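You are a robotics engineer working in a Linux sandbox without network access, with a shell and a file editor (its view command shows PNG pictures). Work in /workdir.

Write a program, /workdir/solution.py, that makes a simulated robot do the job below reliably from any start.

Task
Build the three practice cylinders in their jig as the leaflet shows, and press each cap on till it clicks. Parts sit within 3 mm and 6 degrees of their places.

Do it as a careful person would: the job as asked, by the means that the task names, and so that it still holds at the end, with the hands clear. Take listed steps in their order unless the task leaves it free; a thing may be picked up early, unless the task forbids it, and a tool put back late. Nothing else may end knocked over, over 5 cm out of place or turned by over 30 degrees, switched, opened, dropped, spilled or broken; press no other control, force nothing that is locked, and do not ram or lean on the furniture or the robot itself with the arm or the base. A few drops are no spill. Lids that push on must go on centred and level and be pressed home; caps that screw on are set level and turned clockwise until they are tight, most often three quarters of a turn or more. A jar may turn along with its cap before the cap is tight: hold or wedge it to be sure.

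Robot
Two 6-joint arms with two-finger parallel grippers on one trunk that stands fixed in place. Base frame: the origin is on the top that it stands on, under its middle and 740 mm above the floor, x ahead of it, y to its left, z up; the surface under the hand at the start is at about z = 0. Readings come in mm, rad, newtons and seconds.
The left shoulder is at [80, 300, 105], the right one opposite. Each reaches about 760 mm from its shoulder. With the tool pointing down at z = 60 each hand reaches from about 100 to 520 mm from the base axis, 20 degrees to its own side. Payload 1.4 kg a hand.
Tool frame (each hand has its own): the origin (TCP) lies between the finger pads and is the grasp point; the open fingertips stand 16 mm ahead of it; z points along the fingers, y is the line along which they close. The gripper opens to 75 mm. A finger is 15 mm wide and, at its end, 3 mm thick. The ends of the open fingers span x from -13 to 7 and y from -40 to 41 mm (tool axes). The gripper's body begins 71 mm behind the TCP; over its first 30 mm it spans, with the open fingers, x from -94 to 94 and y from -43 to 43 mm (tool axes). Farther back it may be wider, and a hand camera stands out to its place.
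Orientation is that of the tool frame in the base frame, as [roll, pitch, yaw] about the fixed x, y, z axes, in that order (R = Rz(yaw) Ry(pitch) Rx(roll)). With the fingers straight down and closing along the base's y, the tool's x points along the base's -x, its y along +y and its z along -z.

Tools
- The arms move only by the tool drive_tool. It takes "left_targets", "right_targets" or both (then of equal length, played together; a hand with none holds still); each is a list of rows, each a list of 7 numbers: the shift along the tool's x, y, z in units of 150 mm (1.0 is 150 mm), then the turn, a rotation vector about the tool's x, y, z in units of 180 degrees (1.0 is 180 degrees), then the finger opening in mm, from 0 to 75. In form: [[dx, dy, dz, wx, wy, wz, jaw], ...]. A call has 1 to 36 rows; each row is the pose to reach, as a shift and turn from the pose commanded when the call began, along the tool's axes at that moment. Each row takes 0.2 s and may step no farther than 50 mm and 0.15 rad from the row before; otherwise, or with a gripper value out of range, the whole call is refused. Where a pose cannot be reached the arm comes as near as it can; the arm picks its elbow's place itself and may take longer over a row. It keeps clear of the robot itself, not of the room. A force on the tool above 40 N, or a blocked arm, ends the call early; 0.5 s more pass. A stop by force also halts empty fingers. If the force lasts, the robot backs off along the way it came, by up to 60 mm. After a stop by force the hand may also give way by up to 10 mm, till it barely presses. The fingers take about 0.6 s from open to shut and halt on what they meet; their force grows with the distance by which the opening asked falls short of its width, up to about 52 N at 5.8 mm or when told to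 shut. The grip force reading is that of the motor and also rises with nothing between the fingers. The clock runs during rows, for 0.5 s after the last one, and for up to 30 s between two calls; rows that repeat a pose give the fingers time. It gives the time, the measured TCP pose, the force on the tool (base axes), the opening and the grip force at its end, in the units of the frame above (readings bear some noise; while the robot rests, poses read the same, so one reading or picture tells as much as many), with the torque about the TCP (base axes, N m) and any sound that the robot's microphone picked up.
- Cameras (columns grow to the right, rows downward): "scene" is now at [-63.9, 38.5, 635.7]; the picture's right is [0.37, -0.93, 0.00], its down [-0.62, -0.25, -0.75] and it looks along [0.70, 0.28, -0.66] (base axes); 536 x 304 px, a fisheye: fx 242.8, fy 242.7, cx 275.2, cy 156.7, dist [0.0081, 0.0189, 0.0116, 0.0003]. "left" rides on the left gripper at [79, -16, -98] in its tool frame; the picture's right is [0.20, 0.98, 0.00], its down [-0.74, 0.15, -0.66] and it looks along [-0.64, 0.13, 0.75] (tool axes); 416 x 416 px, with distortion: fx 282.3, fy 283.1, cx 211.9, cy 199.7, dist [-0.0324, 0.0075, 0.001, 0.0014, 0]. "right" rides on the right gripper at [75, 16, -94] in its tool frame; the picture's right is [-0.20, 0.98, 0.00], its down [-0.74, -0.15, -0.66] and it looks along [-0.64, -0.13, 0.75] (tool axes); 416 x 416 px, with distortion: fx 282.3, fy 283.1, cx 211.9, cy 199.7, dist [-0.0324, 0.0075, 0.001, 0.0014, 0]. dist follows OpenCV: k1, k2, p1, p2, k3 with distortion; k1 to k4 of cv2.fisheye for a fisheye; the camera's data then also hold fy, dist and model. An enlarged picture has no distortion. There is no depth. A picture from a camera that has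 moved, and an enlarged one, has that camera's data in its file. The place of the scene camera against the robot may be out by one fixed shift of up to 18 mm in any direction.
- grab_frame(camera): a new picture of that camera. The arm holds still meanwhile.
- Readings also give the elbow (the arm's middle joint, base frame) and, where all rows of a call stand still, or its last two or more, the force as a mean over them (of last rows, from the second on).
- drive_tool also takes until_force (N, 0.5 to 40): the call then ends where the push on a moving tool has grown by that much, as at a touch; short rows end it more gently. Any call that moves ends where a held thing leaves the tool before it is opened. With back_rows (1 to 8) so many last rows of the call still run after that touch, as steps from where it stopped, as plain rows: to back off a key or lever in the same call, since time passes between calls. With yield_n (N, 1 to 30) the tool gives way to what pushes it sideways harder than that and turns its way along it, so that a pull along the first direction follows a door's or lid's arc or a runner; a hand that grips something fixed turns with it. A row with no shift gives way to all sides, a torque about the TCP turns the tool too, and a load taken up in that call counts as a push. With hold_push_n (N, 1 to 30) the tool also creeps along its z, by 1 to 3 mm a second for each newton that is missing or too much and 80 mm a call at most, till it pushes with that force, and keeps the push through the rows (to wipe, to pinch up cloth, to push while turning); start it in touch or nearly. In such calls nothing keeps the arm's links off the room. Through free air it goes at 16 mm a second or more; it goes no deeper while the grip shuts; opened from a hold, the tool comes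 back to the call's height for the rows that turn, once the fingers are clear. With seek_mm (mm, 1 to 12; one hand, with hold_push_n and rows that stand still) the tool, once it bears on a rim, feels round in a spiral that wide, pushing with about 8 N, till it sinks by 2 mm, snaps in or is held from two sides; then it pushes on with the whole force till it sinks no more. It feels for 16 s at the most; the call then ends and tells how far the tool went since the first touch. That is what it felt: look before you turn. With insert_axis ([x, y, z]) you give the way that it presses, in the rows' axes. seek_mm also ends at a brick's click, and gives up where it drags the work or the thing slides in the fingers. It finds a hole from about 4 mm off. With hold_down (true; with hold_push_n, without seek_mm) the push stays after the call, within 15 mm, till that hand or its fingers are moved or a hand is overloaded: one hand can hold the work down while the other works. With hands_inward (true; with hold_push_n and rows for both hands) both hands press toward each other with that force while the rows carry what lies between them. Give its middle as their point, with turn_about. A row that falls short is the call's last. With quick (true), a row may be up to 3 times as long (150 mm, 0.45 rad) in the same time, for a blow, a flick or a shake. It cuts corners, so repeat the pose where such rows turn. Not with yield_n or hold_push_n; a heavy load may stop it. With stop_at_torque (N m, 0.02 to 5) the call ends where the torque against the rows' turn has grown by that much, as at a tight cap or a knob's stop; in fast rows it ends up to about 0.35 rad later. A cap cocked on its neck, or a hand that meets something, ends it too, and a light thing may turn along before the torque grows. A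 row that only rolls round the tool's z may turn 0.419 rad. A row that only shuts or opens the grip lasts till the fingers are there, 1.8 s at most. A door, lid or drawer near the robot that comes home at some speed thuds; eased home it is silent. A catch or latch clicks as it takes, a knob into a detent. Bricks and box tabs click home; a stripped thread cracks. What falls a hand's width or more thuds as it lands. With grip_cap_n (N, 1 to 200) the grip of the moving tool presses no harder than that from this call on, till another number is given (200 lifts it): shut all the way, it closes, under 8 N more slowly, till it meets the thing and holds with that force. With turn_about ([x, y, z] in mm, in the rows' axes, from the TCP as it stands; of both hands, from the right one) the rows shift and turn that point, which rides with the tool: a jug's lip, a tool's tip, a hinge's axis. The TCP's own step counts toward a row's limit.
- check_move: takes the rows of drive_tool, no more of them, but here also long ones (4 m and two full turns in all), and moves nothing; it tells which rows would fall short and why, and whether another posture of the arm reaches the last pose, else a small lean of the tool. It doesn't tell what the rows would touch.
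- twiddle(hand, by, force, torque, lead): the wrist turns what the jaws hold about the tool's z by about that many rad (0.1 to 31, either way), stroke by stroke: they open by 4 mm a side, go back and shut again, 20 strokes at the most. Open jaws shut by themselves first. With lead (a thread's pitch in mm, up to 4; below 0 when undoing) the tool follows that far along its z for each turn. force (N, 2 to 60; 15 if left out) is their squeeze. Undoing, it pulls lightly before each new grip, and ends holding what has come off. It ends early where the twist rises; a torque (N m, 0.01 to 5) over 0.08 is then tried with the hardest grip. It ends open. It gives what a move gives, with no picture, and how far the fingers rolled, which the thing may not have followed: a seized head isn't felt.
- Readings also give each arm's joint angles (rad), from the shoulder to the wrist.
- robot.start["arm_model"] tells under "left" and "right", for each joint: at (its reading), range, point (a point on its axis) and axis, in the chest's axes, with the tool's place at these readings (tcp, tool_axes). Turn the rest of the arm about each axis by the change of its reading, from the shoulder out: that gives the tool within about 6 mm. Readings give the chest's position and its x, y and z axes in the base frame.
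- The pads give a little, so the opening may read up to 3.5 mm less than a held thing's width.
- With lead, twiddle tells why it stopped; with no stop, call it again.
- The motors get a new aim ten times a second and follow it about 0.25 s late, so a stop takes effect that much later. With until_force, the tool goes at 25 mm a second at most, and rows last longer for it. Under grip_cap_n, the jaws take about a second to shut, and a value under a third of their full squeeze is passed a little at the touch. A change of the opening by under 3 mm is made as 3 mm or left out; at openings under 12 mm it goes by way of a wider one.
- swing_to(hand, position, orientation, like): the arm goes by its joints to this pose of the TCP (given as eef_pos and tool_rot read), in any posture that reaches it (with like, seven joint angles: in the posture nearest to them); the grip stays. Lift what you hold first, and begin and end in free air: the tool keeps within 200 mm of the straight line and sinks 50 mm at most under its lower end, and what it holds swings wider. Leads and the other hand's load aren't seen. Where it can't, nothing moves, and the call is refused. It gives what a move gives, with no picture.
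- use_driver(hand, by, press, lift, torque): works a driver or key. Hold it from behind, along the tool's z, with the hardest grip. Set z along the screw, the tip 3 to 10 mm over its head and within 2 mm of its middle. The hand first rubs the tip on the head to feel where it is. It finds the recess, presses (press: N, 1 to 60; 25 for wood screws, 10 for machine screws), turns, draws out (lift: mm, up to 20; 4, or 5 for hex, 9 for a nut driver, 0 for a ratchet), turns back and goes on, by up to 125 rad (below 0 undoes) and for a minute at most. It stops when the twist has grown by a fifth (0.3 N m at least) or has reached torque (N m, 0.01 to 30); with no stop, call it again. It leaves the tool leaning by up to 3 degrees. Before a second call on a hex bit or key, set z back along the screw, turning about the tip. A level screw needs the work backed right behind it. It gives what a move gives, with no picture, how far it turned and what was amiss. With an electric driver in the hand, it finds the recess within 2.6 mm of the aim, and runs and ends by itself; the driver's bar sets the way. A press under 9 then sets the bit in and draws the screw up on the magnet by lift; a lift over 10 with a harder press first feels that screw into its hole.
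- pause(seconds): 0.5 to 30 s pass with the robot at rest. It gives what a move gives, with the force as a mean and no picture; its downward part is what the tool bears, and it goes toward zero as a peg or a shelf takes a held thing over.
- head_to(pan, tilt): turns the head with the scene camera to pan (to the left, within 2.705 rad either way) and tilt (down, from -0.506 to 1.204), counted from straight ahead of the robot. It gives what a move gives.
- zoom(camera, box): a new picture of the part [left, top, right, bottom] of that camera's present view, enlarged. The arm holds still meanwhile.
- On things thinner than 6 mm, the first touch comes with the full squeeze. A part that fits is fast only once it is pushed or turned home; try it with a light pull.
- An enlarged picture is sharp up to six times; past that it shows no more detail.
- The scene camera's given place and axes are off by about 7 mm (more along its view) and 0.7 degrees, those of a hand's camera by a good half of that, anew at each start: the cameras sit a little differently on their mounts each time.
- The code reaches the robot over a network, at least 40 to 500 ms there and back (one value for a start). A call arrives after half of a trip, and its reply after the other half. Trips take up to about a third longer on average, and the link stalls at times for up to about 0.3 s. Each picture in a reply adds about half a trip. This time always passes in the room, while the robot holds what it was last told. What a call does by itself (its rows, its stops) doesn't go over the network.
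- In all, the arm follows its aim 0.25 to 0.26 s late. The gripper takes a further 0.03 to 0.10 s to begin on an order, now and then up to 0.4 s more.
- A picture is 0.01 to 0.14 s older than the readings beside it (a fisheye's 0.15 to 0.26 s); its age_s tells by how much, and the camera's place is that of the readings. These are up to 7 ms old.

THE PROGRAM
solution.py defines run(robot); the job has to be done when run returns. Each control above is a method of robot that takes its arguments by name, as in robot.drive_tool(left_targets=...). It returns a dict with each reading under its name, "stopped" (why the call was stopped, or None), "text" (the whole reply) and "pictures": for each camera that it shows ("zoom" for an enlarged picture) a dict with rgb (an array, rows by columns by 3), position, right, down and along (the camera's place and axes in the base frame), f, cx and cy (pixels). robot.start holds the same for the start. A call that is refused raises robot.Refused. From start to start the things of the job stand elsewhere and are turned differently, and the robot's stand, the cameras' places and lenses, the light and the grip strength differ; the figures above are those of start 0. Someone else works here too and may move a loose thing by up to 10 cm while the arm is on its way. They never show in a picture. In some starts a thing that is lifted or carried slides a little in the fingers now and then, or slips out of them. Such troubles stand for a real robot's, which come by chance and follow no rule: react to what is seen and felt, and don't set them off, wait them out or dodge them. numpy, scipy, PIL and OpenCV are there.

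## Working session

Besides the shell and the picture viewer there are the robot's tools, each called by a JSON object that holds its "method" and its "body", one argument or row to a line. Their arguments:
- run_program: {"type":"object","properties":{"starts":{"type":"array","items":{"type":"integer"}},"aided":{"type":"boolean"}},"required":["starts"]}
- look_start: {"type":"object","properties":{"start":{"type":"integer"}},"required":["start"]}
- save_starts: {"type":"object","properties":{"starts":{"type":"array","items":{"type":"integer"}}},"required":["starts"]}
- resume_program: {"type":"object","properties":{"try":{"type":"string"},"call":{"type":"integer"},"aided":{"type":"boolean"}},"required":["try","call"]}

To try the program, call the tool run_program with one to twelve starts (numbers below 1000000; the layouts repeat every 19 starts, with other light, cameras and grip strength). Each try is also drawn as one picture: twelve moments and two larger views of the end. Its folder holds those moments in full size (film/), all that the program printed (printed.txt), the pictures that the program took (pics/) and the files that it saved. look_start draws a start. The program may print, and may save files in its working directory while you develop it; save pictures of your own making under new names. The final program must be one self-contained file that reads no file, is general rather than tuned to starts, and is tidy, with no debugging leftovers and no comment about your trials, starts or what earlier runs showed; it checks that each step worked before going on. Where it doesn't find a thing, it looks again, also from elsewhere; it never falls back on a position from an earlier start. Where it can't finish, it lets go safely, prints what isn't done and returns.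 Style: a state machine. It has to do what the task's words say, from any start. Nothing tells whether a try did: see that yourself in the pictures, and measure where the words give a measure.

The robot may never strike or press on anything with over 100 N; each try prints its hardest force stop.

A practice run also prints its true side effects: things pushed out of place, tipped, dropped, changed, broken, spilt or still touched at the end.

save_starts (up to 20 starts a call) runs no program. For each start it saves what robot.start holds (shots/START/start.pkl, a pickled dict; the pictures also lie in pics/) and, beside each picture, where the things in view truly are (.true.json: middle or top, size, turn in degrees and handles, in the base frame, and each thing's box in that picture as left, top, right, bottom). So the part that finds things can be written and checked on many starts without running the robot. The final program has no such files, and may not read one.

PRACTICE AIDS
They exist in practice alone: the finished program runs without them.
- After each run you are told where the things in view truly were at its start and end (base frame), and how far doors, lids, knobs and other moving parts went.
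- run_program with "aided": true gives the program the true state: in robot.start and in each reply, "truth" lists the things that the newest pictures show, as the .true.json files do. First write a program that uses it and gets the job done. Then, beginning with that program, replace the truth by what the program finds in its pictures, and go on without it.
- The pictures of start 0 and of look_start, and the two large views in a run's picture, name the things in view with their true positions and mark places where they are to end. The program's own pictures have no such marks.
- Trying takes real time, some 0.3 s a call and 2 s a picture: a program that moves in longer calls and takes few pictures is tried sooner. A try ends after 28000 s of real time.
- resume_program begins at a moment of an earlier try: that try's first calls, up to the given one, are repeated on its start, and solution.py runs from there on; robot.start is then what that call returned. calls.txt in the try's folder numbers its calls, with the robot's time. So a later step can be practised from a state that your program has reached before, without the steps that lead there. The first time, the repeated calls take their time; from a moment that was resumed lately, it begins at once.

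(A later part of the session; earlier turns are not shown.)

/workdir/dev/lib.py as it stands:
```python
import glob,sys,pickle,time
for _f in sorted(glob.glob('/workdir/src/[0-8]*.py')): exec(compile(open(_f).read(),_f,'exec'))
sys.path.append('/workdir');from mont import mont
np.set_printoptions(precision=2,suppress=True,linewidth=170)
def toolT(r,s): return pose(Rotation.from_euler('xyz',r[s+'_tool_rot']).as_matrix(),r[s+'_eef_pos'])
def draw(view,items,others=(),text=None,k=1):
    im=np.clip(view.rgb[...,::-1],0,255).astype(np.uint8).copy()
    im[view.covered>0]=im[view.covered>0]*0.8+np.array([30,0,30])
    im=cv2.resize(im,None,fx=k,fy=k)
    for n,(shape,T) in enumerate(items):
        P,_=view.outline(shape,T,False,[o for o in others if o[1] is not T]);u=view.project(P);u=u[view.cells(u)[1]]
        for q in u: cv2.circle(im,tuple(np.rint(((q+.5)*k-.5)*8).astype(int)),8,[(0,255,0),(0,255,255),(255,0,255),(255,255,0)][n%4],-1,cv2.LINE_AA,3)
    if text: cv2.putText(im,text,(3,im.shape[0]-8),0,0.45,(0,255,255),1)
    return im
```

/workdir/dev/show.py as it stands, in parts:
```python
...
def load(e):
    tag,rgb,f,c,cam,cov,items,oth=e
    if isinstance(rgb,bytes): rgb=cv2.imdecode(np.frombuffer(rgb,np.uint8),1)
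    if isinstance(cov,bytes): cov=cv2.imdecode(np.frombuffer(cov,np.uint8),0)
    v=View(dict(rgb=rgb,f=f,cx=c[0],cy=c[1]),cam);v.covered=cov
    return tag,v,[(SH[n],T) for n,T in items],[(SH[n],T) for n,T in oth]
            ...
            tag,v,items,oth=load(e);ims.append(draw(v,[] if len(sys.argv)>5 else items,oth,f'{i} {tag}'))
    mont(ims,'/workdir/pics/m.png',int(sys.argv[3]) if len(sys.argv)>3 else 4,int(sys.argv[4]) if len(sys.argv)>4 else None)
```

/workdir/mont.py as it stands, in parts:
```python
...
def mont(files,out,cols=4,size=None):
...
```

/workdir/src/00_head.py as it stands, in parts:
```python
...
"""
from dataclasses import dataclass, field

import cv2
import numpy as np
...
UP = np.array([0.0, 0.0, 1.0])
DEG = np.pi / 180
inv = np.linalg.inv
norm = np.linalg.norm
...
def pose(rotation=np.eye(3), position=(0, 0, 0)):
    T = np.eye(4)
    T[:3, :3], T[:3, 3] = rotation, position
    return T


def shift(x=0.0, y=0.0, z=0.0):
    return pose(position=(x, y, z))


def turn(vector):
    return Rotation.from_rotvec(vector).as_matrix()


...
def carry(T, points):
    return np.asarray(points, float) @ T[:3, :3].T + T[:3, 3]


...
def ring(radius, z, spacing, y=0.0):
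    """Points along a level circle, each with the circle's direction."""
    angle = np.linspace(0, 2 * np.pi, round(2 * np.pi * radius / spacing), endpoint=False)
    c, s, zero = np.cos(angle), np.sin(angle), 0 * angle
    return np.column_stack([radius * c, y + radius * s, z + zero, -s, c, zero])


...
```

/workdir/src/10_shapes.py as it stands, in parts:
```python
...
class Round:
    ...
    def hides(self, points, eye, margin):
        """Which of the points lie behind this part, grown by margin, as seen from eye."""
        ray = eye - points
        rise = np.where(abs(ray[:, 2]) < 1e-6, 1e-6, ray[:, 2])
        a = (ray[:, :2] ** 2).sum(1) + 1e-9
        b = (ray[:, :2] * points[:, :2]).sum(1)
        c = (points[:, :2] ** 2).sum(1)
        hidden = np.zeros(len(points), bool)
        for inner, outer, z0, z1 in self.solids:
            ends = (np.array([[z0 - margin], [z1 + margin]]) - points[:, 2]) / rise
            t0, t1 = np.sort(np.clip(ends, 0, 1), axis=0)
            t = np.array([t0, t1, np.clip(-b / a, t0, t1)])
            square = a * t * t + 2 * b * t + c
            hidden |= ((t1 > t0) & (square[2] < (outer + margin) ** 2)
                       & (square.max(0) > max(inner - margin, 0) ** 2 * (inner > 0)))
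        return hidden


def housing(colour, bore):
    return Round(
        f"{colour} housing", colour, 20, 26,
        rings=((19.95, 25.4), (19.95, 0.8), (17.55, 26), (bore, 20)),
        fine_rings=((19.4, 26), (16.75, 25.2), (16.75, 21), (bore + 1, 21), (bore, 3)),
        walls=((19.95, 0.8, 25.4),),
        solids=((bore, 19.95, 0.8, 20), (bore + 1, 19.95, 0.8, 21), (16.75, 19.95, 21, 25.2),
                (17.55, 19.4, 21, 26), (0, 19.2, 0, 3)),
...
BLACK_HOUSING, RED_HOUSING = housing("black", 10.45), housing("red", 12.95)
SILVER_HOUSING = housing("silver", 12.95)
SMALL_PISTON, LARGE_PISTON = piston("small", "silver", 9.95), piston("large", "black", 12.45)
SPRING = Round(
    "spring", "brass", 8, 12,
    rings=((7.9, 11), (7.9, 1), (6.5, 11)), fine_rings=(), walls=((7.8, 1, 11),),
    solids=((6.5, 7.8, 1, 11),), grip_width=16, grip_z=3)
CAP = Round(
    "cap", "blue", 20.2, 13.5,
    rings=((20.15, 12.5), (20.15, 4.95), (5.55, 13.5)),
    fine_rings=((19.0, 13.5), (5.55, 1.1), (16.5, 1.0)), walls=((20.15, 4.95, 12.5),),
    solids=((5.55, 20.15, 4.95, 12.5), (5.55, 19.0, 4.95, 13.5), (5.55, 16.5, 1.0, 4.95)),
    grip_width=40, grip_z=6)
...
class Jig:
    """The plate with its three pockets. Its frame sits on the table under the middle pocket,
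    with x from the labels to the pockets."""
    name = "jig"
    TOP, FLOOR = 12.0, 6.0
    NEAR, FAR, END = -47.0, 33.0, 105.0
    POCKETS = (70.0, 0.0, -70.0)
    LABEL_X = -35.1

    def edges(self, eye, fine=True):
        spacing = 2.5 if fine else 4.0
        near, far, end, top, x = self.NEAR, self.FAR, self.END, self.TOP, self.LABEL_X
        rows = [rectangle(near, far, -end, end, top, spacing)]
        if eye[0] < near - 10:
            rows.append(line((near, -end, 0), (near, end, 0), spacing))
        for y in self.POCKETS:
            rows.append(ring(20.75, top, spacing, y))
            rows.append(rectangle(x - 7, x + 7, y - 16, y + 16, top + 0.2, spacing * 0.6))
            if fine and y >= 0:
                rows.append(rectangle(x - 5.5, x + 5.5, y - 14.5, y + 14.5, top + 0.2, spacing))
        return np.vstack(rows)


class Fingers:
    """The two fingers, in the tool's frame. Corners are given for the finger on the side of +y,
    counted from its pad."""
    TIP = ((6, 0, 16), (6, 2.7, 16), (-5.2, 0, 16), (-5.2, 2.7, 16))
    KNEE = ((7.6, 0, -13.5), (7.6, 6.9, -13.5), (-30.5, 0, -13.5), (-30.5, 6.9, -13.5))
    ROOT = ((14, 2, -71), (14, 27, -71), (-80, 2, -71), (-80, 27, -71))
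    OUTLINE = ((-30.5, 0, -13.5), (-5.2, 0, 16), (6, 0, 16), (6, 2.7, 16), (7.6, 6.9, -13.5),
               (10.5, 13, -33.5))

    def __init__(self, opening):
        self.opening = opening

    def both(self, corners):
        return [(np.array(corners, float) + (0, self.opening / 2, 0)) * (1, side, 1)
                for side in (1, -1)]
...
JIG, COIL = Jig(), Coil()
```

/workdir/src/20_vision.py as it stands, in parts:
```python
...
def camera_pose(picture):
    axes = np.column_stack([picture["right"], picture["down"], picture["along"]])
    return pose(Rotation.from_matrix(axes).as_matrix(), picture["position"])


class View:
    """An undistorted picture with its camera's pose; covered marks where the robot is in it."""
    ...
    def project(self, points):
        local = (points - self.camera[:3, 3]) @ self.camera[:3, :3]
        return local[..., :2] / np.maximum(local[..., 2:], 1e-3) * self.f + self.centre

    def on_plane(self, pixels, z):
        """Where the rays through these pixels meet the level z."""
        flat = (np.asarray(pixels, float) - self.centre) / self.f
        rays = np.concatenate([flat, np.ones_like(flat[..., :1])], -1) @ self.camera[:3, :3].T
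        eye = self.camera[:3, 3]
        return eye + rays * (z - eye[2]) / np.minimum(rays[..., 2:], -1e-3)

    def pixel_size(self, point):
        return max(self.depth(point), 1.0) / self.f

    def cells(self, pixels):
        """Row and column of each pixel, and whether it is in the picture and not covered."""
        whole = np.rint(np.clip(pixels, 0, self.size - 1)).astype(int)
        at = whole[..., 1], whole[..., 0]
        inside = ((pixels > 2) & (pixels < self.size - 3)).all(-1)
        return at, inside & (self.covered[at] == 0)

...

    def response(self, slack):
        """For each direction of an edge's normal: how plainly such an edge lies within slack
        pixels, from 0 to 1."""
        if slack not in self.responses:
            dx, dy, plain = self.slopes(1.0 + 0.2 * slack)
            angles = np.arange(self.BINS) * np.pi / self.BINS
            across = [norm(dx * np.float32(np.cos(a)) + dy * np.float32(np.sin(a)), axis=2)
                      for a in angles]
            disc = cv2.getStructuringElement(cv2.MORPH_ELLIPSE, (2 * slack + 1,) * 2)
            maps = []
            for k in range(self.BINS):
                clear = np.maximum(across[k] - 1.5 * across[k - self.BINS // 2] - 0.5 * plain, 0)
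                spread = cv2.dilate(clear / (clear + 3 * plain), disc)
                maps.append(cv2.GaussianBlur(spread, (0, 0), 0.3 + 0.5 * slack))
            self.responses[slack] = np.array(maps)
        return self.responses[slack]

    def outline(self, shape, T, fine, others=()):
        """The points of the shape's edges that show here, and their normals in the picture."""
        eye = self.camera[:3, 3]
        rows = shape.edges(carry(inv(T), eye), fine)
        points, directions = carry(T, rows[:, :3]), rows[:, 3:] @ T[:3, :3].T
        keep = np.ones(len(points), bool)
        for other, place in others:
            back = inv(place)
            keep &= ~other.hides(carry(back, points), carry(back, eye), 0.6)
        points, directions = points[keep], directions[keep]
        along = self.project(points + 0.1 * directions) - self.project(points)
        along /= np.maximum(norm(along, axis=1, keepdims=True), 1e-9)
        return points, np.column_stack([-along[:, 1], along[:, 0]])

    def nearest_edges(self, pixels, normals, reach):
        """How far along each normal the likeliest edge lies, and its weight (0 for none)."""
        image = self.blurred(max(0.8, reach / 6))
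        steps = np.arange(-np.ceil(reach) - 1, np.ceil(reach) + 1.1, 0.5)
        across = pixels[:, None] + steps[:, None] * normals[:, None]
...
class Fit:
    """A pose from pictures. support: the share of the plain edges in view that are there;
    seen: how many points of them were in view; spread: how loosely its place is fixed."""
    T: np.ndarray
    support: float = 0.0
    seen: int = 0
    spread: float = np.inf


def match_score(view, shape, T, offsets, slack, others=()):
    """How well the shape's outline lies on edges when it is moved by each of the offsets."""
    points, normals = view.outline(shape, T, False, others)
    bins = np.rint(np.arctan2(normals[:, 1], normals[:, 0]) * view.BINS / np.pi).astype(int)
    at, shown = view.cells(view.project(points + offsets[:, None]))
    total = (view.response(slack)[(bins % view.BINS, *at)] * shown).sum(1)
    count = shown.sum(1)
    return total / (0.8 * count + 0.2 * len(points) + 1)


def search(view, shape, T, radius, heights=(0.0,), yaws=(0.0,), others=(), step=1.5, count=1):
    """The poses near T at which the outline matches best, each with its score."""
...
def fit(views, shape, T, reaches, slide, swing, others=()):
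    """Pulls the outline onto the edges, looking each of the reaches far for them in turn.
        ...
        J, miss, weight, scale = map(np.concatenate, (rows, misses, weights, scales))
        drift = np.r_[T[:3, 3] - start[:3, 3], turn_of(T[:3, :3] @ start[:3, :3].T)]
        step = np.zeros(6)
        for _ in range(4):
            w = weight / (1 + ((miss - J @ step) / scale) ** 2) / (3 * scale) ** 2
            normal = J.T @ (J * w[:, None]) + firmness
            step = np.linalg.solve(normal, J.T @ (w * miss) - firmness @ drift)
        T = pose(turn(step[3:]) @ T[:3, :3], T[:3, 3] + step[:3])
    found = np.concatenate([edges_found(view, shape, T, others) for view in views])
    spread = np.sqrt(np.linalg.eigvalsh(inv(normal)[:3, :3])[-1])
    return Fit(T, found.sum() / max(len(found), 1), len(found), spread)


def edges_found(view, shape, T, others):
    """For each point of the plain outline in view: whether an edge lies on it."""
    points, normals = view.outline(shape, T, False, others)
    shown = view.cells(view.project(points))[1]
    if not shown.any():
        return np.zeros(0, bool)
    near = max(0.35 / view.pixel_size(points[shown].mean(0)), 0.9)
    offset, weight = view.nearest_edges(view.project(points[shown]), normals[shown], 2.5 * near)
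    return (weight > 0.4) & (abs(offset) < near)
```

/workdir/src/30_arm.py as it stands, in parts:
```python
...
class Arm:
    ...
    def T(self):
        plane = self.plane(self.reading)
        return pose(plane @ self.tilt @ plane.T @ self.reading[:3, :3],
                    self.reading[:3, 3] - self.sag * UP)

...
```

```bash
cd /workdir
python3 - <<'E'
s=open('src/20_vision.py').read()
s=s.replace('''    spread: float = np.inf

''','''    spread: float = np.inf
    closeness: float = 0.0

''',1)
s=s.replace('''    found = np.concatenate([edges_found(view, shape, T, others) for view in views])
    spread = np.sqrt(np.linalg.eigvalsh(inv(normal)[:3, :3])[-1])
    return Fit(T, found.sum() / max(len(found), 1), len(found), spread)
''','''    gaps = np.concatenate([edge_gaps(view, shape, T, others) for view in views])
    count = max(len(gaps), 1)
    spread = np.sqrt(np.linalg.eigvalsh(inv(normal)[:3, :3])[-1])
    return Fit(T, (gaps < 1).sum() / count, len(gaps), spread, np.exp(-4 * gaps ** 2).sum() / count)
''')
s=s[:s.index('def edges_found')]+'''def edge_gaps(view, shape, T, others):
    """For each point of the plain outline in view: how far off the next edge is; 1 is near."""
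    points, normals = view.outline(shape, T, False, others)
    shown = view.cells(view.project(points))[1]
    if not shown.any():
        return np.zeros(0)
    near = max(0.35 / view.pixel_size(points[shown].mean(0)), 0.9)
    offset, weight = view.nearest_edges(view.project(points[shown]), normals[shown], 2.5 * near)
    return np.where(weight > 0.4, abs(offset) / near, np.inf)


'''
s=s.replace('''        return points, np.column_stack([-along[:, 1], along[:, 0]])
''','''        return points, np.column_stack([-along[:, 1], along[:, 0]])

    def bins(self, normals):
        angles = np.arctan2(normals[:, 1], normals[:, 0])
        return np.rint(angles * self.BINS / np.pi).astype(int) % self.BINS
''')
s=s.replace('''    bins = np.rint(np.arctan2(normals[:, 1], normals[:, 0]) * view.BINS / np.pi).astype(int)
''','').replace("(bins % view.BINS, *at)","(view.bins(normals), *at)")
open('src/20_vision.py','w').write(s)
E
cat > src/25_find.py <<'E'
# ---------------------------------------------------------------- finding things on the bench

BENCH = np.array([(60.0, -520.0), (650.0, 480.0)])


def on_bench(point):
    return (point[:2] > BENCH[0]).all() and (point[:2] < BENCH[1]).all()


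def scan(view, shape, least):
    """The places on the table where the upright shape's outline may be."""
    patch, pad, (width, height) = 2 * int(0.05 * view.f), 130, view.size
    shown = np.pad(view.covered == 0, pad).astype(np.float32)
    maps = np.pad(view.response(2), ((0, 0), (pad, pad), (pad, pad))) * shown
    scores = np.zeros((height // 2, width // 2), np.float32)
    for row in range(0, height - 1, patch):
        for column in range(0, width - 1, patch):
            block = scores[row // 2:(row + patch) // 2, column // 2:(column + patch) // 2]
            middle = np.array([column, row]) + block.shape[::-1]
            foot = view.on_plane(middle, 0)
            if norm(foot[:2] - np.clip(foot[:2], *BENCH)) > 60:
                continue
            points, normals = view.outline(shape, shift(*foot), False)
            offsets = np.clip(np.rint(view.project(points) - middle).astype(int), -pad, pad)
            total, count = np.zeros_like(block), np.zeros_like(block)
            for (left, top), k in zip(offsets + (column + pad, row + pad), view.bins(normals)):
                window = np.s_[top:top + 2 * block.shape[0]:2, left:left + 2 * block.shape[1]:2]
                total += maps[k][window]
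                count += shown[window]
            block[:] = total / (0.7 * count + 0.3 * len(points))
    rows, columns = np.nonzero((scores > least) & (scores == cv2.dilate(scores, np.ones((7, 7)))))
    best = np.argsort(-scores[rows, columns])[:12]
    return [(s,p) for s,p in zip(scores[rows,columns][best],view.on_plane(2 * np.column_stack([columns, rows])[best], 0)) if on_bench(p)]


def find_jig(views):
    """The jig's pose in these views of the bench."""
    guesses = [guess for view in views for y in np.arange(-240, 241, 120)
               if view.cells(view.project(np.array([330.0, y, 0])))[1]
               for guess in search(view, JIG, shift(330, y), 100, yaws=np.arange(-15, 16, 3) * DEG,
                                   step=6)]
    guesses.sort(key=lambda guess: -guess[0])
    swing = np.array([0.3, 0.3, 5]) * DEG
    return max((fit(views, JIG, T, (8, 6, 4, 3, 2, 1.5, 1.2), 20, swing) for _, T in guesses[:4]),
               key=lambda found: found.support)


def colours_on(view, shape, T):
    points = np.vstack([ring((inner + outer) / 2, z, 1.5)[:, :3] for inner, outer, z0, z1 in shape.solids for z in (z0 + (z1 - z0) * np.array([.25,.75]))])
    at, shown = view.cells(view.project(carry(T, points)))
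    sample = view.rgb[::8, ::8][view.covered[::8, ::8] == 0]
    white = np.median(sample[sample.min(1) >= np.median(sample.min(1))], axis=0)
    return view.rgb[at][shown] / white


E
cd dev; cat > t_survey.py <<'E'
from lib import *
def surveys():
    for f in sorted(glob.glob('../runs/0*/survey.pkl')):
        d=pickle.load(open(f,'rb'));th={}
        for p,t in d['tiles']:
            for x in t: th[tuple(x['centre'])]=x['name']
        yield f.split('/')[2],[View(p,camera_pose(p)) for p,_ in d['tiles']],th
if __name__=='__main__':
  out=[]
  for name,views,th in surveys():
    t0=time.time();J=find_jig(views);t1=time.time()
    for v in views: v.camera=shift(z=-J.T[2,3])@v.camera
    rows=[]
    for k,v in enumerate(views):
        for shape in (RED_HOUSING,CAP,SMALL_PISTON,LARGE_PISTON,SPRING):
            for sc,p in scan(v,shape,0.3):
                f=fit([v],shape,shift(*p),(2.5,2,1.5,1.2),np.array([5,5,3]),1*DEG)
                rows.append((k,shape.name,sc,f,colours_on(v,shape,f.T)))
    print(name,J.T[:3,3],round(np.arctan2(J.T[1,0],J.T[0,0])/DEG,1),round(J.support,2),round(t1-t0,1),round(time.time()-t1,1),len(rows),sum(any(w in n for w in('housing','piston','cap')) for n in th.values()))
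    out.append((name,J.T,th,[(k,n,sc,f.T,f.support,f.seen,f.closeness,c) for k,n,sc,f,c in rows]))
  pickle.dump(out,open('cands.pkl','wb'))
E
python3 t_survey.py
```

```text
009_start19 [341.83 -40.17   5.78] -0.2 0.97 7.5 4.9 291 12
009_start20 [335.35 -19.45  11.51] 0.4 0.97 6.3 4.8 313 12
009_start21 [ 345.86 -146.32   -9.24] -0.3 0.96 7.5 4.0 231 12
010_start22 [336.23 -44.53   8.89] -0.3 0.96 8.1 5.6 322 12
010_start23 [336.32 -96.65   0.75] -0.9 0.97 8.1 4.6 287 12
010_start24 [331.38 -44.04   0.23] -0.3 0.95 7.9 4.7 333 12
010_start25 [ 333.76 -134.88    7.03] 0.6 0.95 8.0 4.7 264 12
010_start26 [341.26  56.17  -8.3 ] -0.0 0.97 8.9 5.3 355 12
010_start27 [331.76 -46.69  17.14] 0.5 0.97 9.0 5.0 323 12
010_start28 [282.61 105.64  27.91] -0.7 0.95 8.1 5.7 418 12
010_start29 [341.41 -77.1   -6.76] -0.4 0.96 8.5 5.0 289 12
010_start30 [ 344.81 -147.69   20.88] -0.5 0.97 9.0 4.6 302 12
010_start31 [333.23  76.49  19.09] -0.2 0.99 8.4 4.7 371 12
010_start32 [320.73 -89.23  17.33] 0.1 0.96 8.0 5.2 361 12
010_start33 [338.73   6.34   8.29] 0.4 0.98 7.8 4.6 341 12
011_start34 [335.5   64.04  23.6 ] 0.1 0.98 6.7 4.7 382 12
011_start35 [336.96 115.36  10.75] -0.2 0.98 6.8 4.2 333 12
011_start36 [323.63 -34.95   4.91] -0.0 0.95 7.1 4.3 361 12
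011_start37 [324.6   60.85   8.56] -0.4 0.98 7.0 4.8 402 12
011_start38 [325.5  -24.29  18.62] 0.2 0.94 7.1 4.4 339 12
011_start39 [330.39 -31.    16.29] 0.2 0.94 6.6 4.5 367 12
011_start40 [ 317.38 -140.25   10.5 ] 0.6 0.93 7.1 4.5 302 12
```

```bash
cd /workdir/dev; cat > t_cands.py <<'E'
from lib import *
import matplotlib;matplotlib.use('Agg')
E
python3 -c "import matplotlib" 2>&1 | tail -1; cat > t_cands.py <<'E'
from lib import *
out=pickle.load(open('cands.pkl','rb'))
M={'red housing':'housing','cap':'cylinder cap','small piston':'small piston','large piston':'large piston','spring':'spring'}
tp={k:[] for k in M};fp={k:[] for k in M}
for name,J,th,rows in out:
    th={k:n for k,n in th.items() if any(w in n for w in M.values())}
    # offset from caps
    d=[]
    for k,n,sc,T,sup,seen,cl,c in rows:
        if n in('cap','red housing') and sup>.8:
            q=min((p for p in th if M[n] in th[p]),key=lambda p:norm(np.array(p[:2])-T[:2,3]))
            if norm(np.array(q[:2])-T[:2,3])<45: d.append(T[:2,3]-q[:2])
    off=np.median(d,0)
    for p,n in th.items():
        m=[r for r in rows if M[r[1]] in n and norm(r[3][:2,3]-off-p[:2])<9]
        key=[k for k in M if M[k] in n][0]
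        if not m: print('MISSED',name,n,p);continue
        r=max(m,key=lambda r:r[4]*min(1,r[5]/40));tp[key].append((name,p,r,r[3][:3,3]-np.r_[off,0]-np.r_[p[:2],0]))
    for r in rows:
        if min(norm(r[3][:2,3]-off-p[:2]) for p in th)>35: fp[r[1]].append((name,r,off))
    print(name,off,end='; ')
print()
for k in M:
    a=np.array([(r[2],r[4],r[5],r[6],*e) for _,_,r,e in tp[k]])
    print(k,'score/support/seen/close/err\n',np.percentile(a,[0,5,50,100],axis=0))
    c=np.array([np.median(r[7],0) for _,_,r,_ in tp[k]]);
    if k=='red housing':
        for m in (c[:,0]>2*c[:,1],(c[:,0]<2*c[:,1])&(c[:,1]<.45),(c[:,0]<2*c[:,1])&(c[:,1]>=.45)): print('  col',m.sum(),np.percentile(c[m],[0,50,100],axis=0).round(2).tolist())
    else: print('  col',np.percentile(c,[0,50,100],axis=0).round(2).tolist())
    for name,r,off in sorted(fp[k],key=lambda x:-x[1][4]*(x[1][5]>25))[:5]: print('   FP',name,r[3][:3,3]-np.r_[off,0],round(r[2],2),round(r[4],2),r[5],round(r[6],2),np.median(r[7],0))
E
python3 t_cands.py
```

```text
ModuleNotFoundError: No module named 'matplotlib'
009_start19 [10.14  0.25]; 009_start20 [ 4.45 21.71]; 009_start21 [13.69 -6.28]; 010_start22 [ 3.21 -4.86]; 010_start23 [ 1.54 -6.2 ]; 010_start24 [-2.04 -3.69]; 010_start25 [3.91 4.27]; 010_start26 [ 9.48 -3.54]; 010_start27 [ 2.96 -7.44]; 010_start28 [ 1.09 -3.99]; 010_start29 [ 7.87 13.45]; 010_start30 [11.48 -6.03]; 010_start31 [ 1.74 16.94]; 010_start32 [-11.37   1.32]; 010_start33 [ 8.26 -3.97]; 011_start34 [4.45 4.83]; 011_start35 [5.42 5.71]; 011_start36 [-7.84  4.85]; 011_start37 [-7.19  1.66]; 011_start38 [-6.13 16.56]; 011_start39 [-0.87  8.84]; 011_start40 [-14.86  -1.16]; 
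red housing score/support/seen/close/err
 [[  0.35   0.62  31.     0.26  -6.42  -2.85  -2.96]
 [  0.6    0.67  97.25   0.35  -3.08  -1.61  -1.93]
 [  0.83   0.79 208.5    0.53   0.48   0.03  -0.63]
 [  0.92   1.   216.     0.81   6.93   2.46   0.76]]
  col 22 [[0.85, 0.22, 0.32], [0.95, 0.25, 0.36], [1.16, 0.33, 0.45]]
  col 22 [[0.2, 0.21, 0.21], [0.23, 0.23, 0.23], [0.39, 0.39, 0.39]]
  col 22 [[0.8, 0.82, 0.86], [0.87, 0.89, 0.93], [0.99, 1.01, 1.07]]
   FP 009_start21 [ 322.46 -137.03   -0.09] 0.53 0.65 132 0.41 [0.43 0.48 0.55]
   FP 009_start21 [ 321.71 -204.72    0.37] 0.62 0.58 216 0.34 [0.44 0.5  0.58]
   FP 009_start21 [ 322.69 -137.12   -0.25] 0.61 0.57 130 0.4 [0.44 0.49 0.55]
   FP 010_start31 [331.35 -65.39   0.05] 0.37 0.56 66 0.3 [0.87 0.87 0.88]
   FP 010_start31 [ 355.92 -450.26    0.  ] 0.47 0.56 192 0.31 [0.67 0.68 0.7 ]
cap score/support/seen/close/err
 [[  0.73   0.86  67.     0.6   -3.49  -3.13  -0.78]
 [  0.75   0.93  80.75   0.64  -2.35  -2.21  -0.57]
 [  0.88   0.98 121.     0.73  -0.14  -0.    -0.02]
 [  0.93   1.   121.     0.85   2.93   2.91   1.07]]
  col [[0.29, 0.53, 0.96], [0.33, 0.58, 1.07], [0.44, 0.67, 1.14]]
   FP 010_start30 [ 337.02 -143.58    0.45] 0.55 0.8 59 0.45 [0.51 0.58 0.66]
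   FP 010_start30 [ 336.02 -214.03    0.59] 0.54 0.74 58 0.43 [0.5  0.58 0.65]
   FP 010_start30 [ 332.11 -211.8    -0.02] 0.55 0.71 59 0.45 [0.48 0.55 0.62]
   FP 010_start30 [ 332.4  -212.08   -0.21] 0.54 0.7 60 0.39 [0.46 0.54 0.61]
   FP 010_start31 [335.55  59.3    0.64] 0.59 0.69 85 0.37 [0.49 0.57 0.64]
small piston score/support/seen/close/err
 [[ 0.6   0.69 63.    0.4  -5.31 -2.19 -0.1 ]
 [ 0.62  0.8  67.3   0.4  -3.24 -2.    0.  ]
 [ 0.71  0.86 89.    0.55 -0.51  0.01  0.25]
 [ 0.77  0.97 89.    0.65  6.51  1.81  0.79]]
  col [[0.75, 0.78, 0.81], [0.82, 0.84, 0.88], [0.91, 0.94, 0.97]]
   FP 009_start21 [576.99 -59.93  -0.66] 0.62 0.73 89 0.53 [1.1  1.08 1.06]
   FP 011_start34 [322.01 -55.05   0.01] 0.41 0.73 33 0.32 [0.79 0.8  0.84]
   FP 010_start26 [ 407.86 -472.68    0.78] 0.54 0.69 29 0.45 [0.59 0.49 0.2 ]
   FP 009_start19 [ 405.67 -519.57    0.39] 0.66 0.68 87 0.34 [0.62 0.52 0.23]
   FP 009_start20 [ 610.19 -198.91   -0.18] 0.56 0.67 87 0.33 [0.4  0.45 0.48]
large piston score/support/seen/close/err
 [[  0.49   0.79  44.     0.52  -5.33  -5.81  -0.66]
 [  0.76   0.86 100.     0.53  -4.33  -2.71  -0.4 ]
 [  0.83   0.92 101.     0.67  -0.03  -0.06   0.23]
 [  0.88   0.95 101.     0.77   7.89   2.55   0.74]]
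  col [[0.12, 0.13, 0.14], [0.21, 0.21, 0.22], [0.31, 0.31, 0.32]]
   FP 010_start28 [ 393.94 -352.33   -0.13] 0.53 0.81 26 0.57 [0.2 0.2 0.2]
   FP 011_start37 [ 405.24 -471.02    0.14] 0.51 0.73 45 0.36 [0.74 0.59 0.23]
   FP 010_start28 [ 393.79 -413.15   -0.25] 0.53 0.73 26 0.56 [0.2 0.2 0.2]
   FP 011_start40 [573.77 -55.09   0.2 ] 0.54 0.73 51 0.36 [1.11 1.09 1.06]
   FP 010_start28 [ 393.58 -474.07   -0.35] 0.52 0.69 29 0.5 [0.2 0.2 0.2]
spring score/support/seen/close/err
 [[ 0.68  0.69 41.    0.3  -4.09 -2.24 -0.48]
 [ 0.72  0.71 69.    0.41 -2.84 -1.11 -0.29]
 [ 0.84  0.83 69.    0.57 -0.16  0.09  0.09]
 [ 0.93  0.93 70.    0.73  2.8   3.15  0.42]]
  col [[0.55, 0.44, 0.17], [0.67, 0.53, 0.28], [0.75, 0.61, 0.4]]
   FP 009_start20 [622.68 129.5    0.12] 0.83 0.75 69 0.38 [0.93 0.81 0.8 ]
   FP 011_start36 [629.4   20.64  -0.04] 0.69 0.75 36 0.4 [0.82 0.77 0.77]
   FP 010_start24 [615.21  87.01  -0.2 ] 0.81 0.73 70 0.38 [0.98 0.97 0.97]
   FP 010_start27 [624.72 -22.69   0.17] 0.81 0.72 69 0.4 [0.92 0.59 0.63]
   FP 011_start39 [620.55 127.38   0.09] 0.79 0.72 69 0.36 [0.86 0.77 0.75]
```

```bash
cd /workdir; cat > src/25_find.py <<'E'
# ---------------------------------------------------------------- finding things on the bench

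BENCH = np.array([(60.0, -520.0), (650.0, 480.0)])


@dataclass(eq=False)
class Part:
    """A loose part, and how sure the sighting of it is."""
    shape: Round
    T: np.ndarray
    merit: float = 1.0

    @property
    def place(self):
        return self.T[:3, 3] * (1, 1, 0)


def off_bench(point):
    return norm(point[:2] - np.clip(point[:2], *BENCH))


def colour_of(view, shape, T):
    """The name of the colour that the view shows where the shape stands."""
    points = np.vstack([ring((inner + outer) / 2, z0 + share * (z1 - z0), 1.5)[:, :3]
                        for inner, outer, z0, z1 in shape.solids for share in (0.25, 0.75)])
    at, shown = view.cells(view.project(carry(T, points)))
    if shown.sum() < 10:
        return None
    red, green, blue = np.median(view.rgb[at][shown], axis=0) / view.white()
    if red > 1.9 * green:
        return "red"
    if blue > 1.8 * red:
        return "blue"
    if blue < 0.72 * red and green > 0.66 * red:
        return "brass"
    if 0.85 * red < blue < 1.35 * red:
        return "black" if green < 0.46 else "silver"
    return None


def scan(view, shape):
    """Places on the table where the upright shape may stand, each with its score."""
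    patch, pad, (width, height) = 2 * int(0.05 * view.f), 130, view.size
    shown = np.pad(view.covered == 0, pad).astype(np.float32)
    maps = np.pad(view.response(2), ((0, 0), (pad, pad), (pad, pad))) * shown
    scores = np.zeros((height // 2, width // 2), np.float32)
    for row in range(0, height - 1, patch):
        for column in range(0, width - 1, patch):
            block = scores[row // 2:(row + patch) // 2, column // 2:(column + patch) // 2]
            middle = np.array([column, row]) + block.shape[::-1]
            foot = view.on_plane(middle, 0)
            if off_bench(foot) > 60 or view.pixel_size(foot) > 1.2:
                continue
            points, normals = view.outline(shape, shift(*foot), False)
            offsets = np.clip(np.rint(view.project(points) - middle).astype(int), -pad, pad)
            total, count = np.zeros_like(block), np.zeros_like(block)
            for (left, top), k in zip(offsets + (column + pad, row + pad), view.bins(normals)):
                window = np.s_[top:top + 2 * block.shape[0]:2, left:left + 2 * block.shape[1]:2]
                total += maps[k][window]
                count += shown[window]
            block[:] = total / (0.7 * count + 0.3 * len(points))
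    rows, columns = np.nonzero((scores > 0.42) & (scores == cv2.dilate(scores, np.ones((7, 7)))))
    places = view.on_plane(2 * np.column_stack([columns, rows]), 0)
    return [(score, place) for score, place in zip(scores[rows, columns], places)
            if not off_bench(place)]


def find_parts(views, jig):
    """The upright parts on the table, the surest first."""
    found = []
    for view, outline in product(views, (RED_HOUSING, CAP, SMALL_PISTON, LARGE_PISTON, SPRING)):
        kinds = {shape.colour: shape for shape in (HOUSINGS if outline in HOUSINGS else [outline])}
        for score, place in scan(view, outline):
            shape = kinds.get(colour_of(view, outline, shift(*place)))
            if shape is None or JIG.gap(carry(inv(jig), [place])) == 0:
                continue
            seen = fit([view], shape, shift(*place), (2.5, 2, 1.5, 1.2), 4, DEG)
            share = seen.seen / len(view.outline(shape, seen.T, False)[0])
            if seen.support > 0.55 and share > 0.5:
                found.append(Part(shape, seen.T, score * seen.support * share))
    parts = []
    for part in sorted(found, key=lambda part: -part.merit):
        if all(norm(part.place - other.place) > 0.8 * (part.shape.radius + other.shape.radius)
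               for other in parts):
            parts.append(part)
    return parts


def find_jig(views):
    """The jig, wherever it is in these views of the bench."""
    guesses = [guess for view, y in product(views, np.arange(-240, 241, 120))
               if view.cells(view.project(np.array([330.0, y, 0])))[1]
               for guess in search(view, JIG, shift(330, y), 120, step=8,
                                   yaws=np.arange(-15, 16, 5) * DEG)]
    guesses.sort(key=lambda guess: -guess[0])
    swing = np.array([0.3, 0.3, 5]) * DEG
    return max((fit(views, JIG, T, (10, 8, 6, 4, 3, 2, 1.5, 1.2), 20, swing)
                for _, T in guesses[:4]), key=lambda found: found.support)


def locate(view, shape, T, radius, swing, others=()):
    """The exact pose of a part that a close view shows within radius of T."""
    heights = np.array([-0.5, 0, 0.5]) * radius
    _, guess = search(view, shape, T, radius, heights, others=others, step=0.75)[0]
    found = fit([view], shape, guess, (2, 1.5, 1, 0.7, 0.5, 0.4), 5, swing, others)
    if shape is not SPRING:
        return found
    sight = found.T[:3, 3] - view.camera[:3, 3]
    starts = [shift(*depth * sight / norm(sight)) @ found.T @ pose(turn(phase * UP))
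              for depth, phase in product((-3, 0, 3), np.arange(0, 360, 45) * DEG)]
    return max((fit([view], COIL, start, (0.7, 0.5, 0.4, 0.3, 0.3), 4,
                    np.array([swing, swing, 20 * DEG]), others) for start in starts),
               key=lambda found: found.closeness)


E
python3 - <<'E'
s=open('src/00_head.py').read()
s=s.replace("from dataclasses import dataclass, field\n","from dataclasses import dataclass\nfrom itertools import permutations, product\n")
open('src/00_head.py','w').write(s)
s=open('src/20_vision.py').read()
s=s.replace('''    def response(self, slack):''','''    def white(self):
        """The colour of the table."""
        sample = self.rgb[::8, ::8][self.covered[::8, ::8] == 0]
        return np.median(sample[sample.min(1) >= np.median(sample.min(1))], axis=0)

    def response(self, slack):''')
open('src/20_vision.py','w').write(s)
s=open('src/10_shapes.py').read()
s=s.replace('''SILVER_HOUSING = housing("silver", 12.95)
''','''SILVER_HOUSING = housing("silver", 12.95)
HOUSINGS = (BLACK_HOUSING, RED_HOUSING, SILVER_HOUSING)
''')
s=s.replace('''        return hidden


def housing''','''        return hidden

    def gap(self, points):
        """The least distance from the points to this part."""
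        radius, z = norm(points[:, :2], axis=1), points[:, 2]
        return min(np.hypot(np.maximum(radius - outer, 0), z - np.clip(z, z0, z1)).min()
                   for _, outer, z0, z1 in self.solids)


def housing''')
s=s.replace('''        return np.vstack(rows)


class Fingers''','''        return np.vstack(rows)

    def hides(self, points, eye, margin):
        """Which of the points lie behind the plate or in a pocket's shade, as seen from eye."""
        share = (self.TOP - points[:, 2:]) / np.maximum(eye[2] - points[:, 2:], 1e-6)
        x, y, _ = (points + share * (eye - points)).T
        plate = (x > self.NEAR - margin) & (x < self.FAR + margin) & (abs(y) < self.END + margin)
        solid = np.all([np.hypot(x, y - at) > self.POCKET - margin for at in self.POCKETS], axis=0)
        return (share[:, 0] > 0) & plate & solid

    def gap(self, points):
        """The least distance from the points to the plate with its screw tabs."""
        low, high = (self.NEAR, -self.END - 14, -20), (self.FAR, self.END + 14, self.TOP)
        return norm(points - np.clip(points, low, high), axis=1).min()


class Fingers''')
s=s.replace("    POCKETS = (70.0, 0.0, -70.0)\n","    POCKET, POCKETS = 20.75, (70.0, 0.0, -70.0)\n").replace("ring(20.75, top","ring(self.POCKET, top")
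open('src/10_shapes.py','w').write(s)
E
cd dev; cat > t_find.py <<'E'
from t_survey import *
import collections
for name,views,th in surveys():
    t0=time.time();J=find_jig(views);t1=time.time()
    for v in views: v.camera=shift(z=-J.T[2,3])@v.camera
    parts=find_parts(views,shift(z=-J.T[2,3])@J.T);t2=time.time()
    th={k:n for k,n in th.items() if any(w in n for w in('housing','piston','cap'))}
    near=lambda p,off:min(th,key=lambda q:norm(p.place[:2]-off-q[:2]))
    off=np.median([p.place[:2]-near(p,0)[:2] for p in parts[:8]],0)
    good=[p for p in parts if norm(p.place[:2]-off-near(p,off)[:2])<10 and p.shape.name.split()[-1] in th[near(p,off)]]
    print(name,round(J.support,2),round(t1-t0,1),round(t2-t1,1),len(good),'min',min((round(float(p.merit),2),p.shape.name) for p in good),'FP',[(p.shape.name,(p.place[:2]-off).round().tolist(),round(float(p.merit),2)) for p in parts if p not in good][:4])
E
python3 t_find.py
```

```text
009_start19 0.97 5.2 5.5 12 min (0.58, 'spring') FP [('spring', [465.0, -517.0], 0.42), ('large piston', [447.0, -501.0], 0.35), ('small piston', [560.0, -140.0], 0.35), ('small piston', [387.0, -487.0], 0.33)]
009_start20 0.97 4.6 6.6 12 min (0.62, 'silver housing') FP [('spring', [630.0, 158.0], 0.55), ('spring', [466.0, -509.0], 0.45), ('small piston', [614.0, 125.0], 0.43), ('small piston', [557.0, 201.0], 0.38)]
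009_start21 0.96 4.4 3.5 12 min (0.54, 'spring') FP [('small piston', [577.0, -60.0], 0.45), ('small piston', [586.0, -160.0], 0.25)]
010_start22 0.96 5.6 4.5 12 min (0.55, 'spring') FP []
010_start23 0.97 6.1 4.5 12 min (0.58, 'silver housing') FP [('small piston', [576.0, 81.0], 0.35)]
010_start24 0.95 5.2 3.9 12 min (0.63, 'silver housing') FP [('spring', [461.0, -514.0], 0.38), ('small piston', [633.0, -54.0], 0.17)]
010_start25 0.95 5.0 4.9 12 min (0.5, 'silver housing') FP [('small piston', [579.0, 60.0], 0.36)]
010_start26 0.97 5.9 4.2 12 min (0.59, 'silver housing') FP [('spring', [465.0, -473.0], 0.38), ('spring', [465.0, -412.0], 0.38), ('small piston', [390.0, -386.0], 0.17)]
010_start27 0.97 5.6 4.6 12 min (0.47, 'silver housing') FP [('spring', [627.0, -23.0], 0.52), ('small piston', [550.0, 33.0], 0.38)]
010_start28 0.96 4.4 4.0 12 min (0.46, 'small piston') FP [('spring', [413.0, -365.0], 0.42), ('spring', [413.0, -428.0], 0.4), ('spring', [412.0, -491.0], 0.36), ('small piston', [525.0, -49.0], 0.15)]
010_start29 0.96 4.4 3.1 12 min (0.42, 'small piston') FP []
010_start30 0.97 4.2 3.6 12 min (0.67, 'black housing') FP [('small piston', [594.0, -275.0], 0.32), ('small piston', [588.0, 22.0], 0.27)]
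010_start31 0.99 4.6 4.1 12 min (0.52, 'small piston') FP [('spring', [641.0, 245.0], 0.47), ('spring', [458.0, -468.0], 0.39), ('spring', [459.0, -407.0], 0.38), ('small piston', [578.0, -132.0], 0.35)]
010_start32 0.96 4.9 4.3 12 min (0.55, 'silver housing') FP [('small piston', [637.0, 9.0], 0.32), ('small piston', [561.0, 222.0], 0.32), ('small piston', [651.0, -60.0], 0.17)]
010_start33 0.98 4.8 3.9 12 min (0.53, 'small piston') FP [('spring', [471.0, -465.0], 0.39), ('small piston', [574.0, 229.0], 0.3), ('large piston', [454.0, -451.0], 0.3)]
011_start34 0.98 4.6 4.3 12 min (0.63, 'spring') FP [('spring', [464.0, -410.0], 0.4), ('small piston', [538.0, -101.0], 0.38)]
011_start35 0.98 5.8 5.8 12 min (0.55, 'small piston') FP [('spring', [462.0, -358.0], 0.36), ('spring', [462.0, -419.0], 0.35), ('spring', [462.0, -480.0], 0.35), ('small piston', [588.0, -83.0], 0.33)]
011_start36 0.94 6.5 6.3 12 min (0.66, 'spring') FP [('spring', [465.0, -514.0], 0.43), ('small piston', [568.0, 101.0], 0.35), ('small piston', [631.0, -122.0], 0.34), ('small piston', [389.0, -485.0], 0.26)]
011_start37 0.98 4.7 4.0 12 min (0.57, 'silver housing') FP [('spring', [644.0, 228.0], 0.52), ('spring', [461.0, -410.0], 0.39), ('spring', [460.0, -471.0], 0.36), ('small piston', [630.0, 198.0], 0.36)]
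011_start38 0.94 4.6 3.9 12 min (0.44, 'silver housing') FP [('small piston', [560.0, -136.0], 0.37), ('small piston', [643.0, 208.0], 0.25), ('small piston', [378.0, -534.0], 0.21), ('small piston', [377.0, -478.0], 0.2)]
011_start39 0.94 4.4 4.0 12 min (0.55, 'silver housing') FP [('spring', [629.0, 156.0], 0.45), ('spring', [467.0, -515.0], 0.38), ('large piston', [451.0, -500.0], 0.32), ('small piston', [627.0, -16.0], 0.32)]
011_start40 0.93 5.3 4.7 11 min (0.53, 'small piston') FP [('small piston', [572.0, -56.0], 0.3), ('small piston', [150.0, -195.0], 0.21)]
```

```bash
cd /workdir/dev; cat > t_find2.py <<'E'
from t_survey import *
ims=[]
def crop(views,shape,T,txt):
    v=max(views,key=lambda v:-norm(v.project(T[:3,3])-v.size/2));u=v.project(T[:3,3]+(0,0,12)).astype(int)
    im=draw(v,[],k=3);im2=draw(v,[(shape,T)],k=3)
    c=lambda im:cv2.copyMakeBorder(im,150,150,150,150,0)[max(0,u[1]*3):u[1]*3+300,max(0,u[0]*3):u[0]*3+300].copy()
    a=c(im2);cv2.putText(a,txt,(3,290),0,.5,(0,0,255),1);ims.append(a)
for name,views,th in surveys():
    if int(name[-2:]) not in (20,27,28,29,38,40,21): continue
    J=find_jig(views)
    for v in views: v.camera=shift(z=-J.T[2,3])@v.camera
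    parts=find_parts(views,shift(z=-J.T[2,3])@J.T)
    for p in parts:
        if .4<p.merit<.56 or p.merit<.22 and name[-2:]=='40': crop(views,p.shape,p.T,f'{name[-2:]} {p.shape.name} {p.merit:.2f}')
mont(ims,'/workdir/pics/m.png',6,None)
E
python3 t_find2.py
```

```text
(no output)
```

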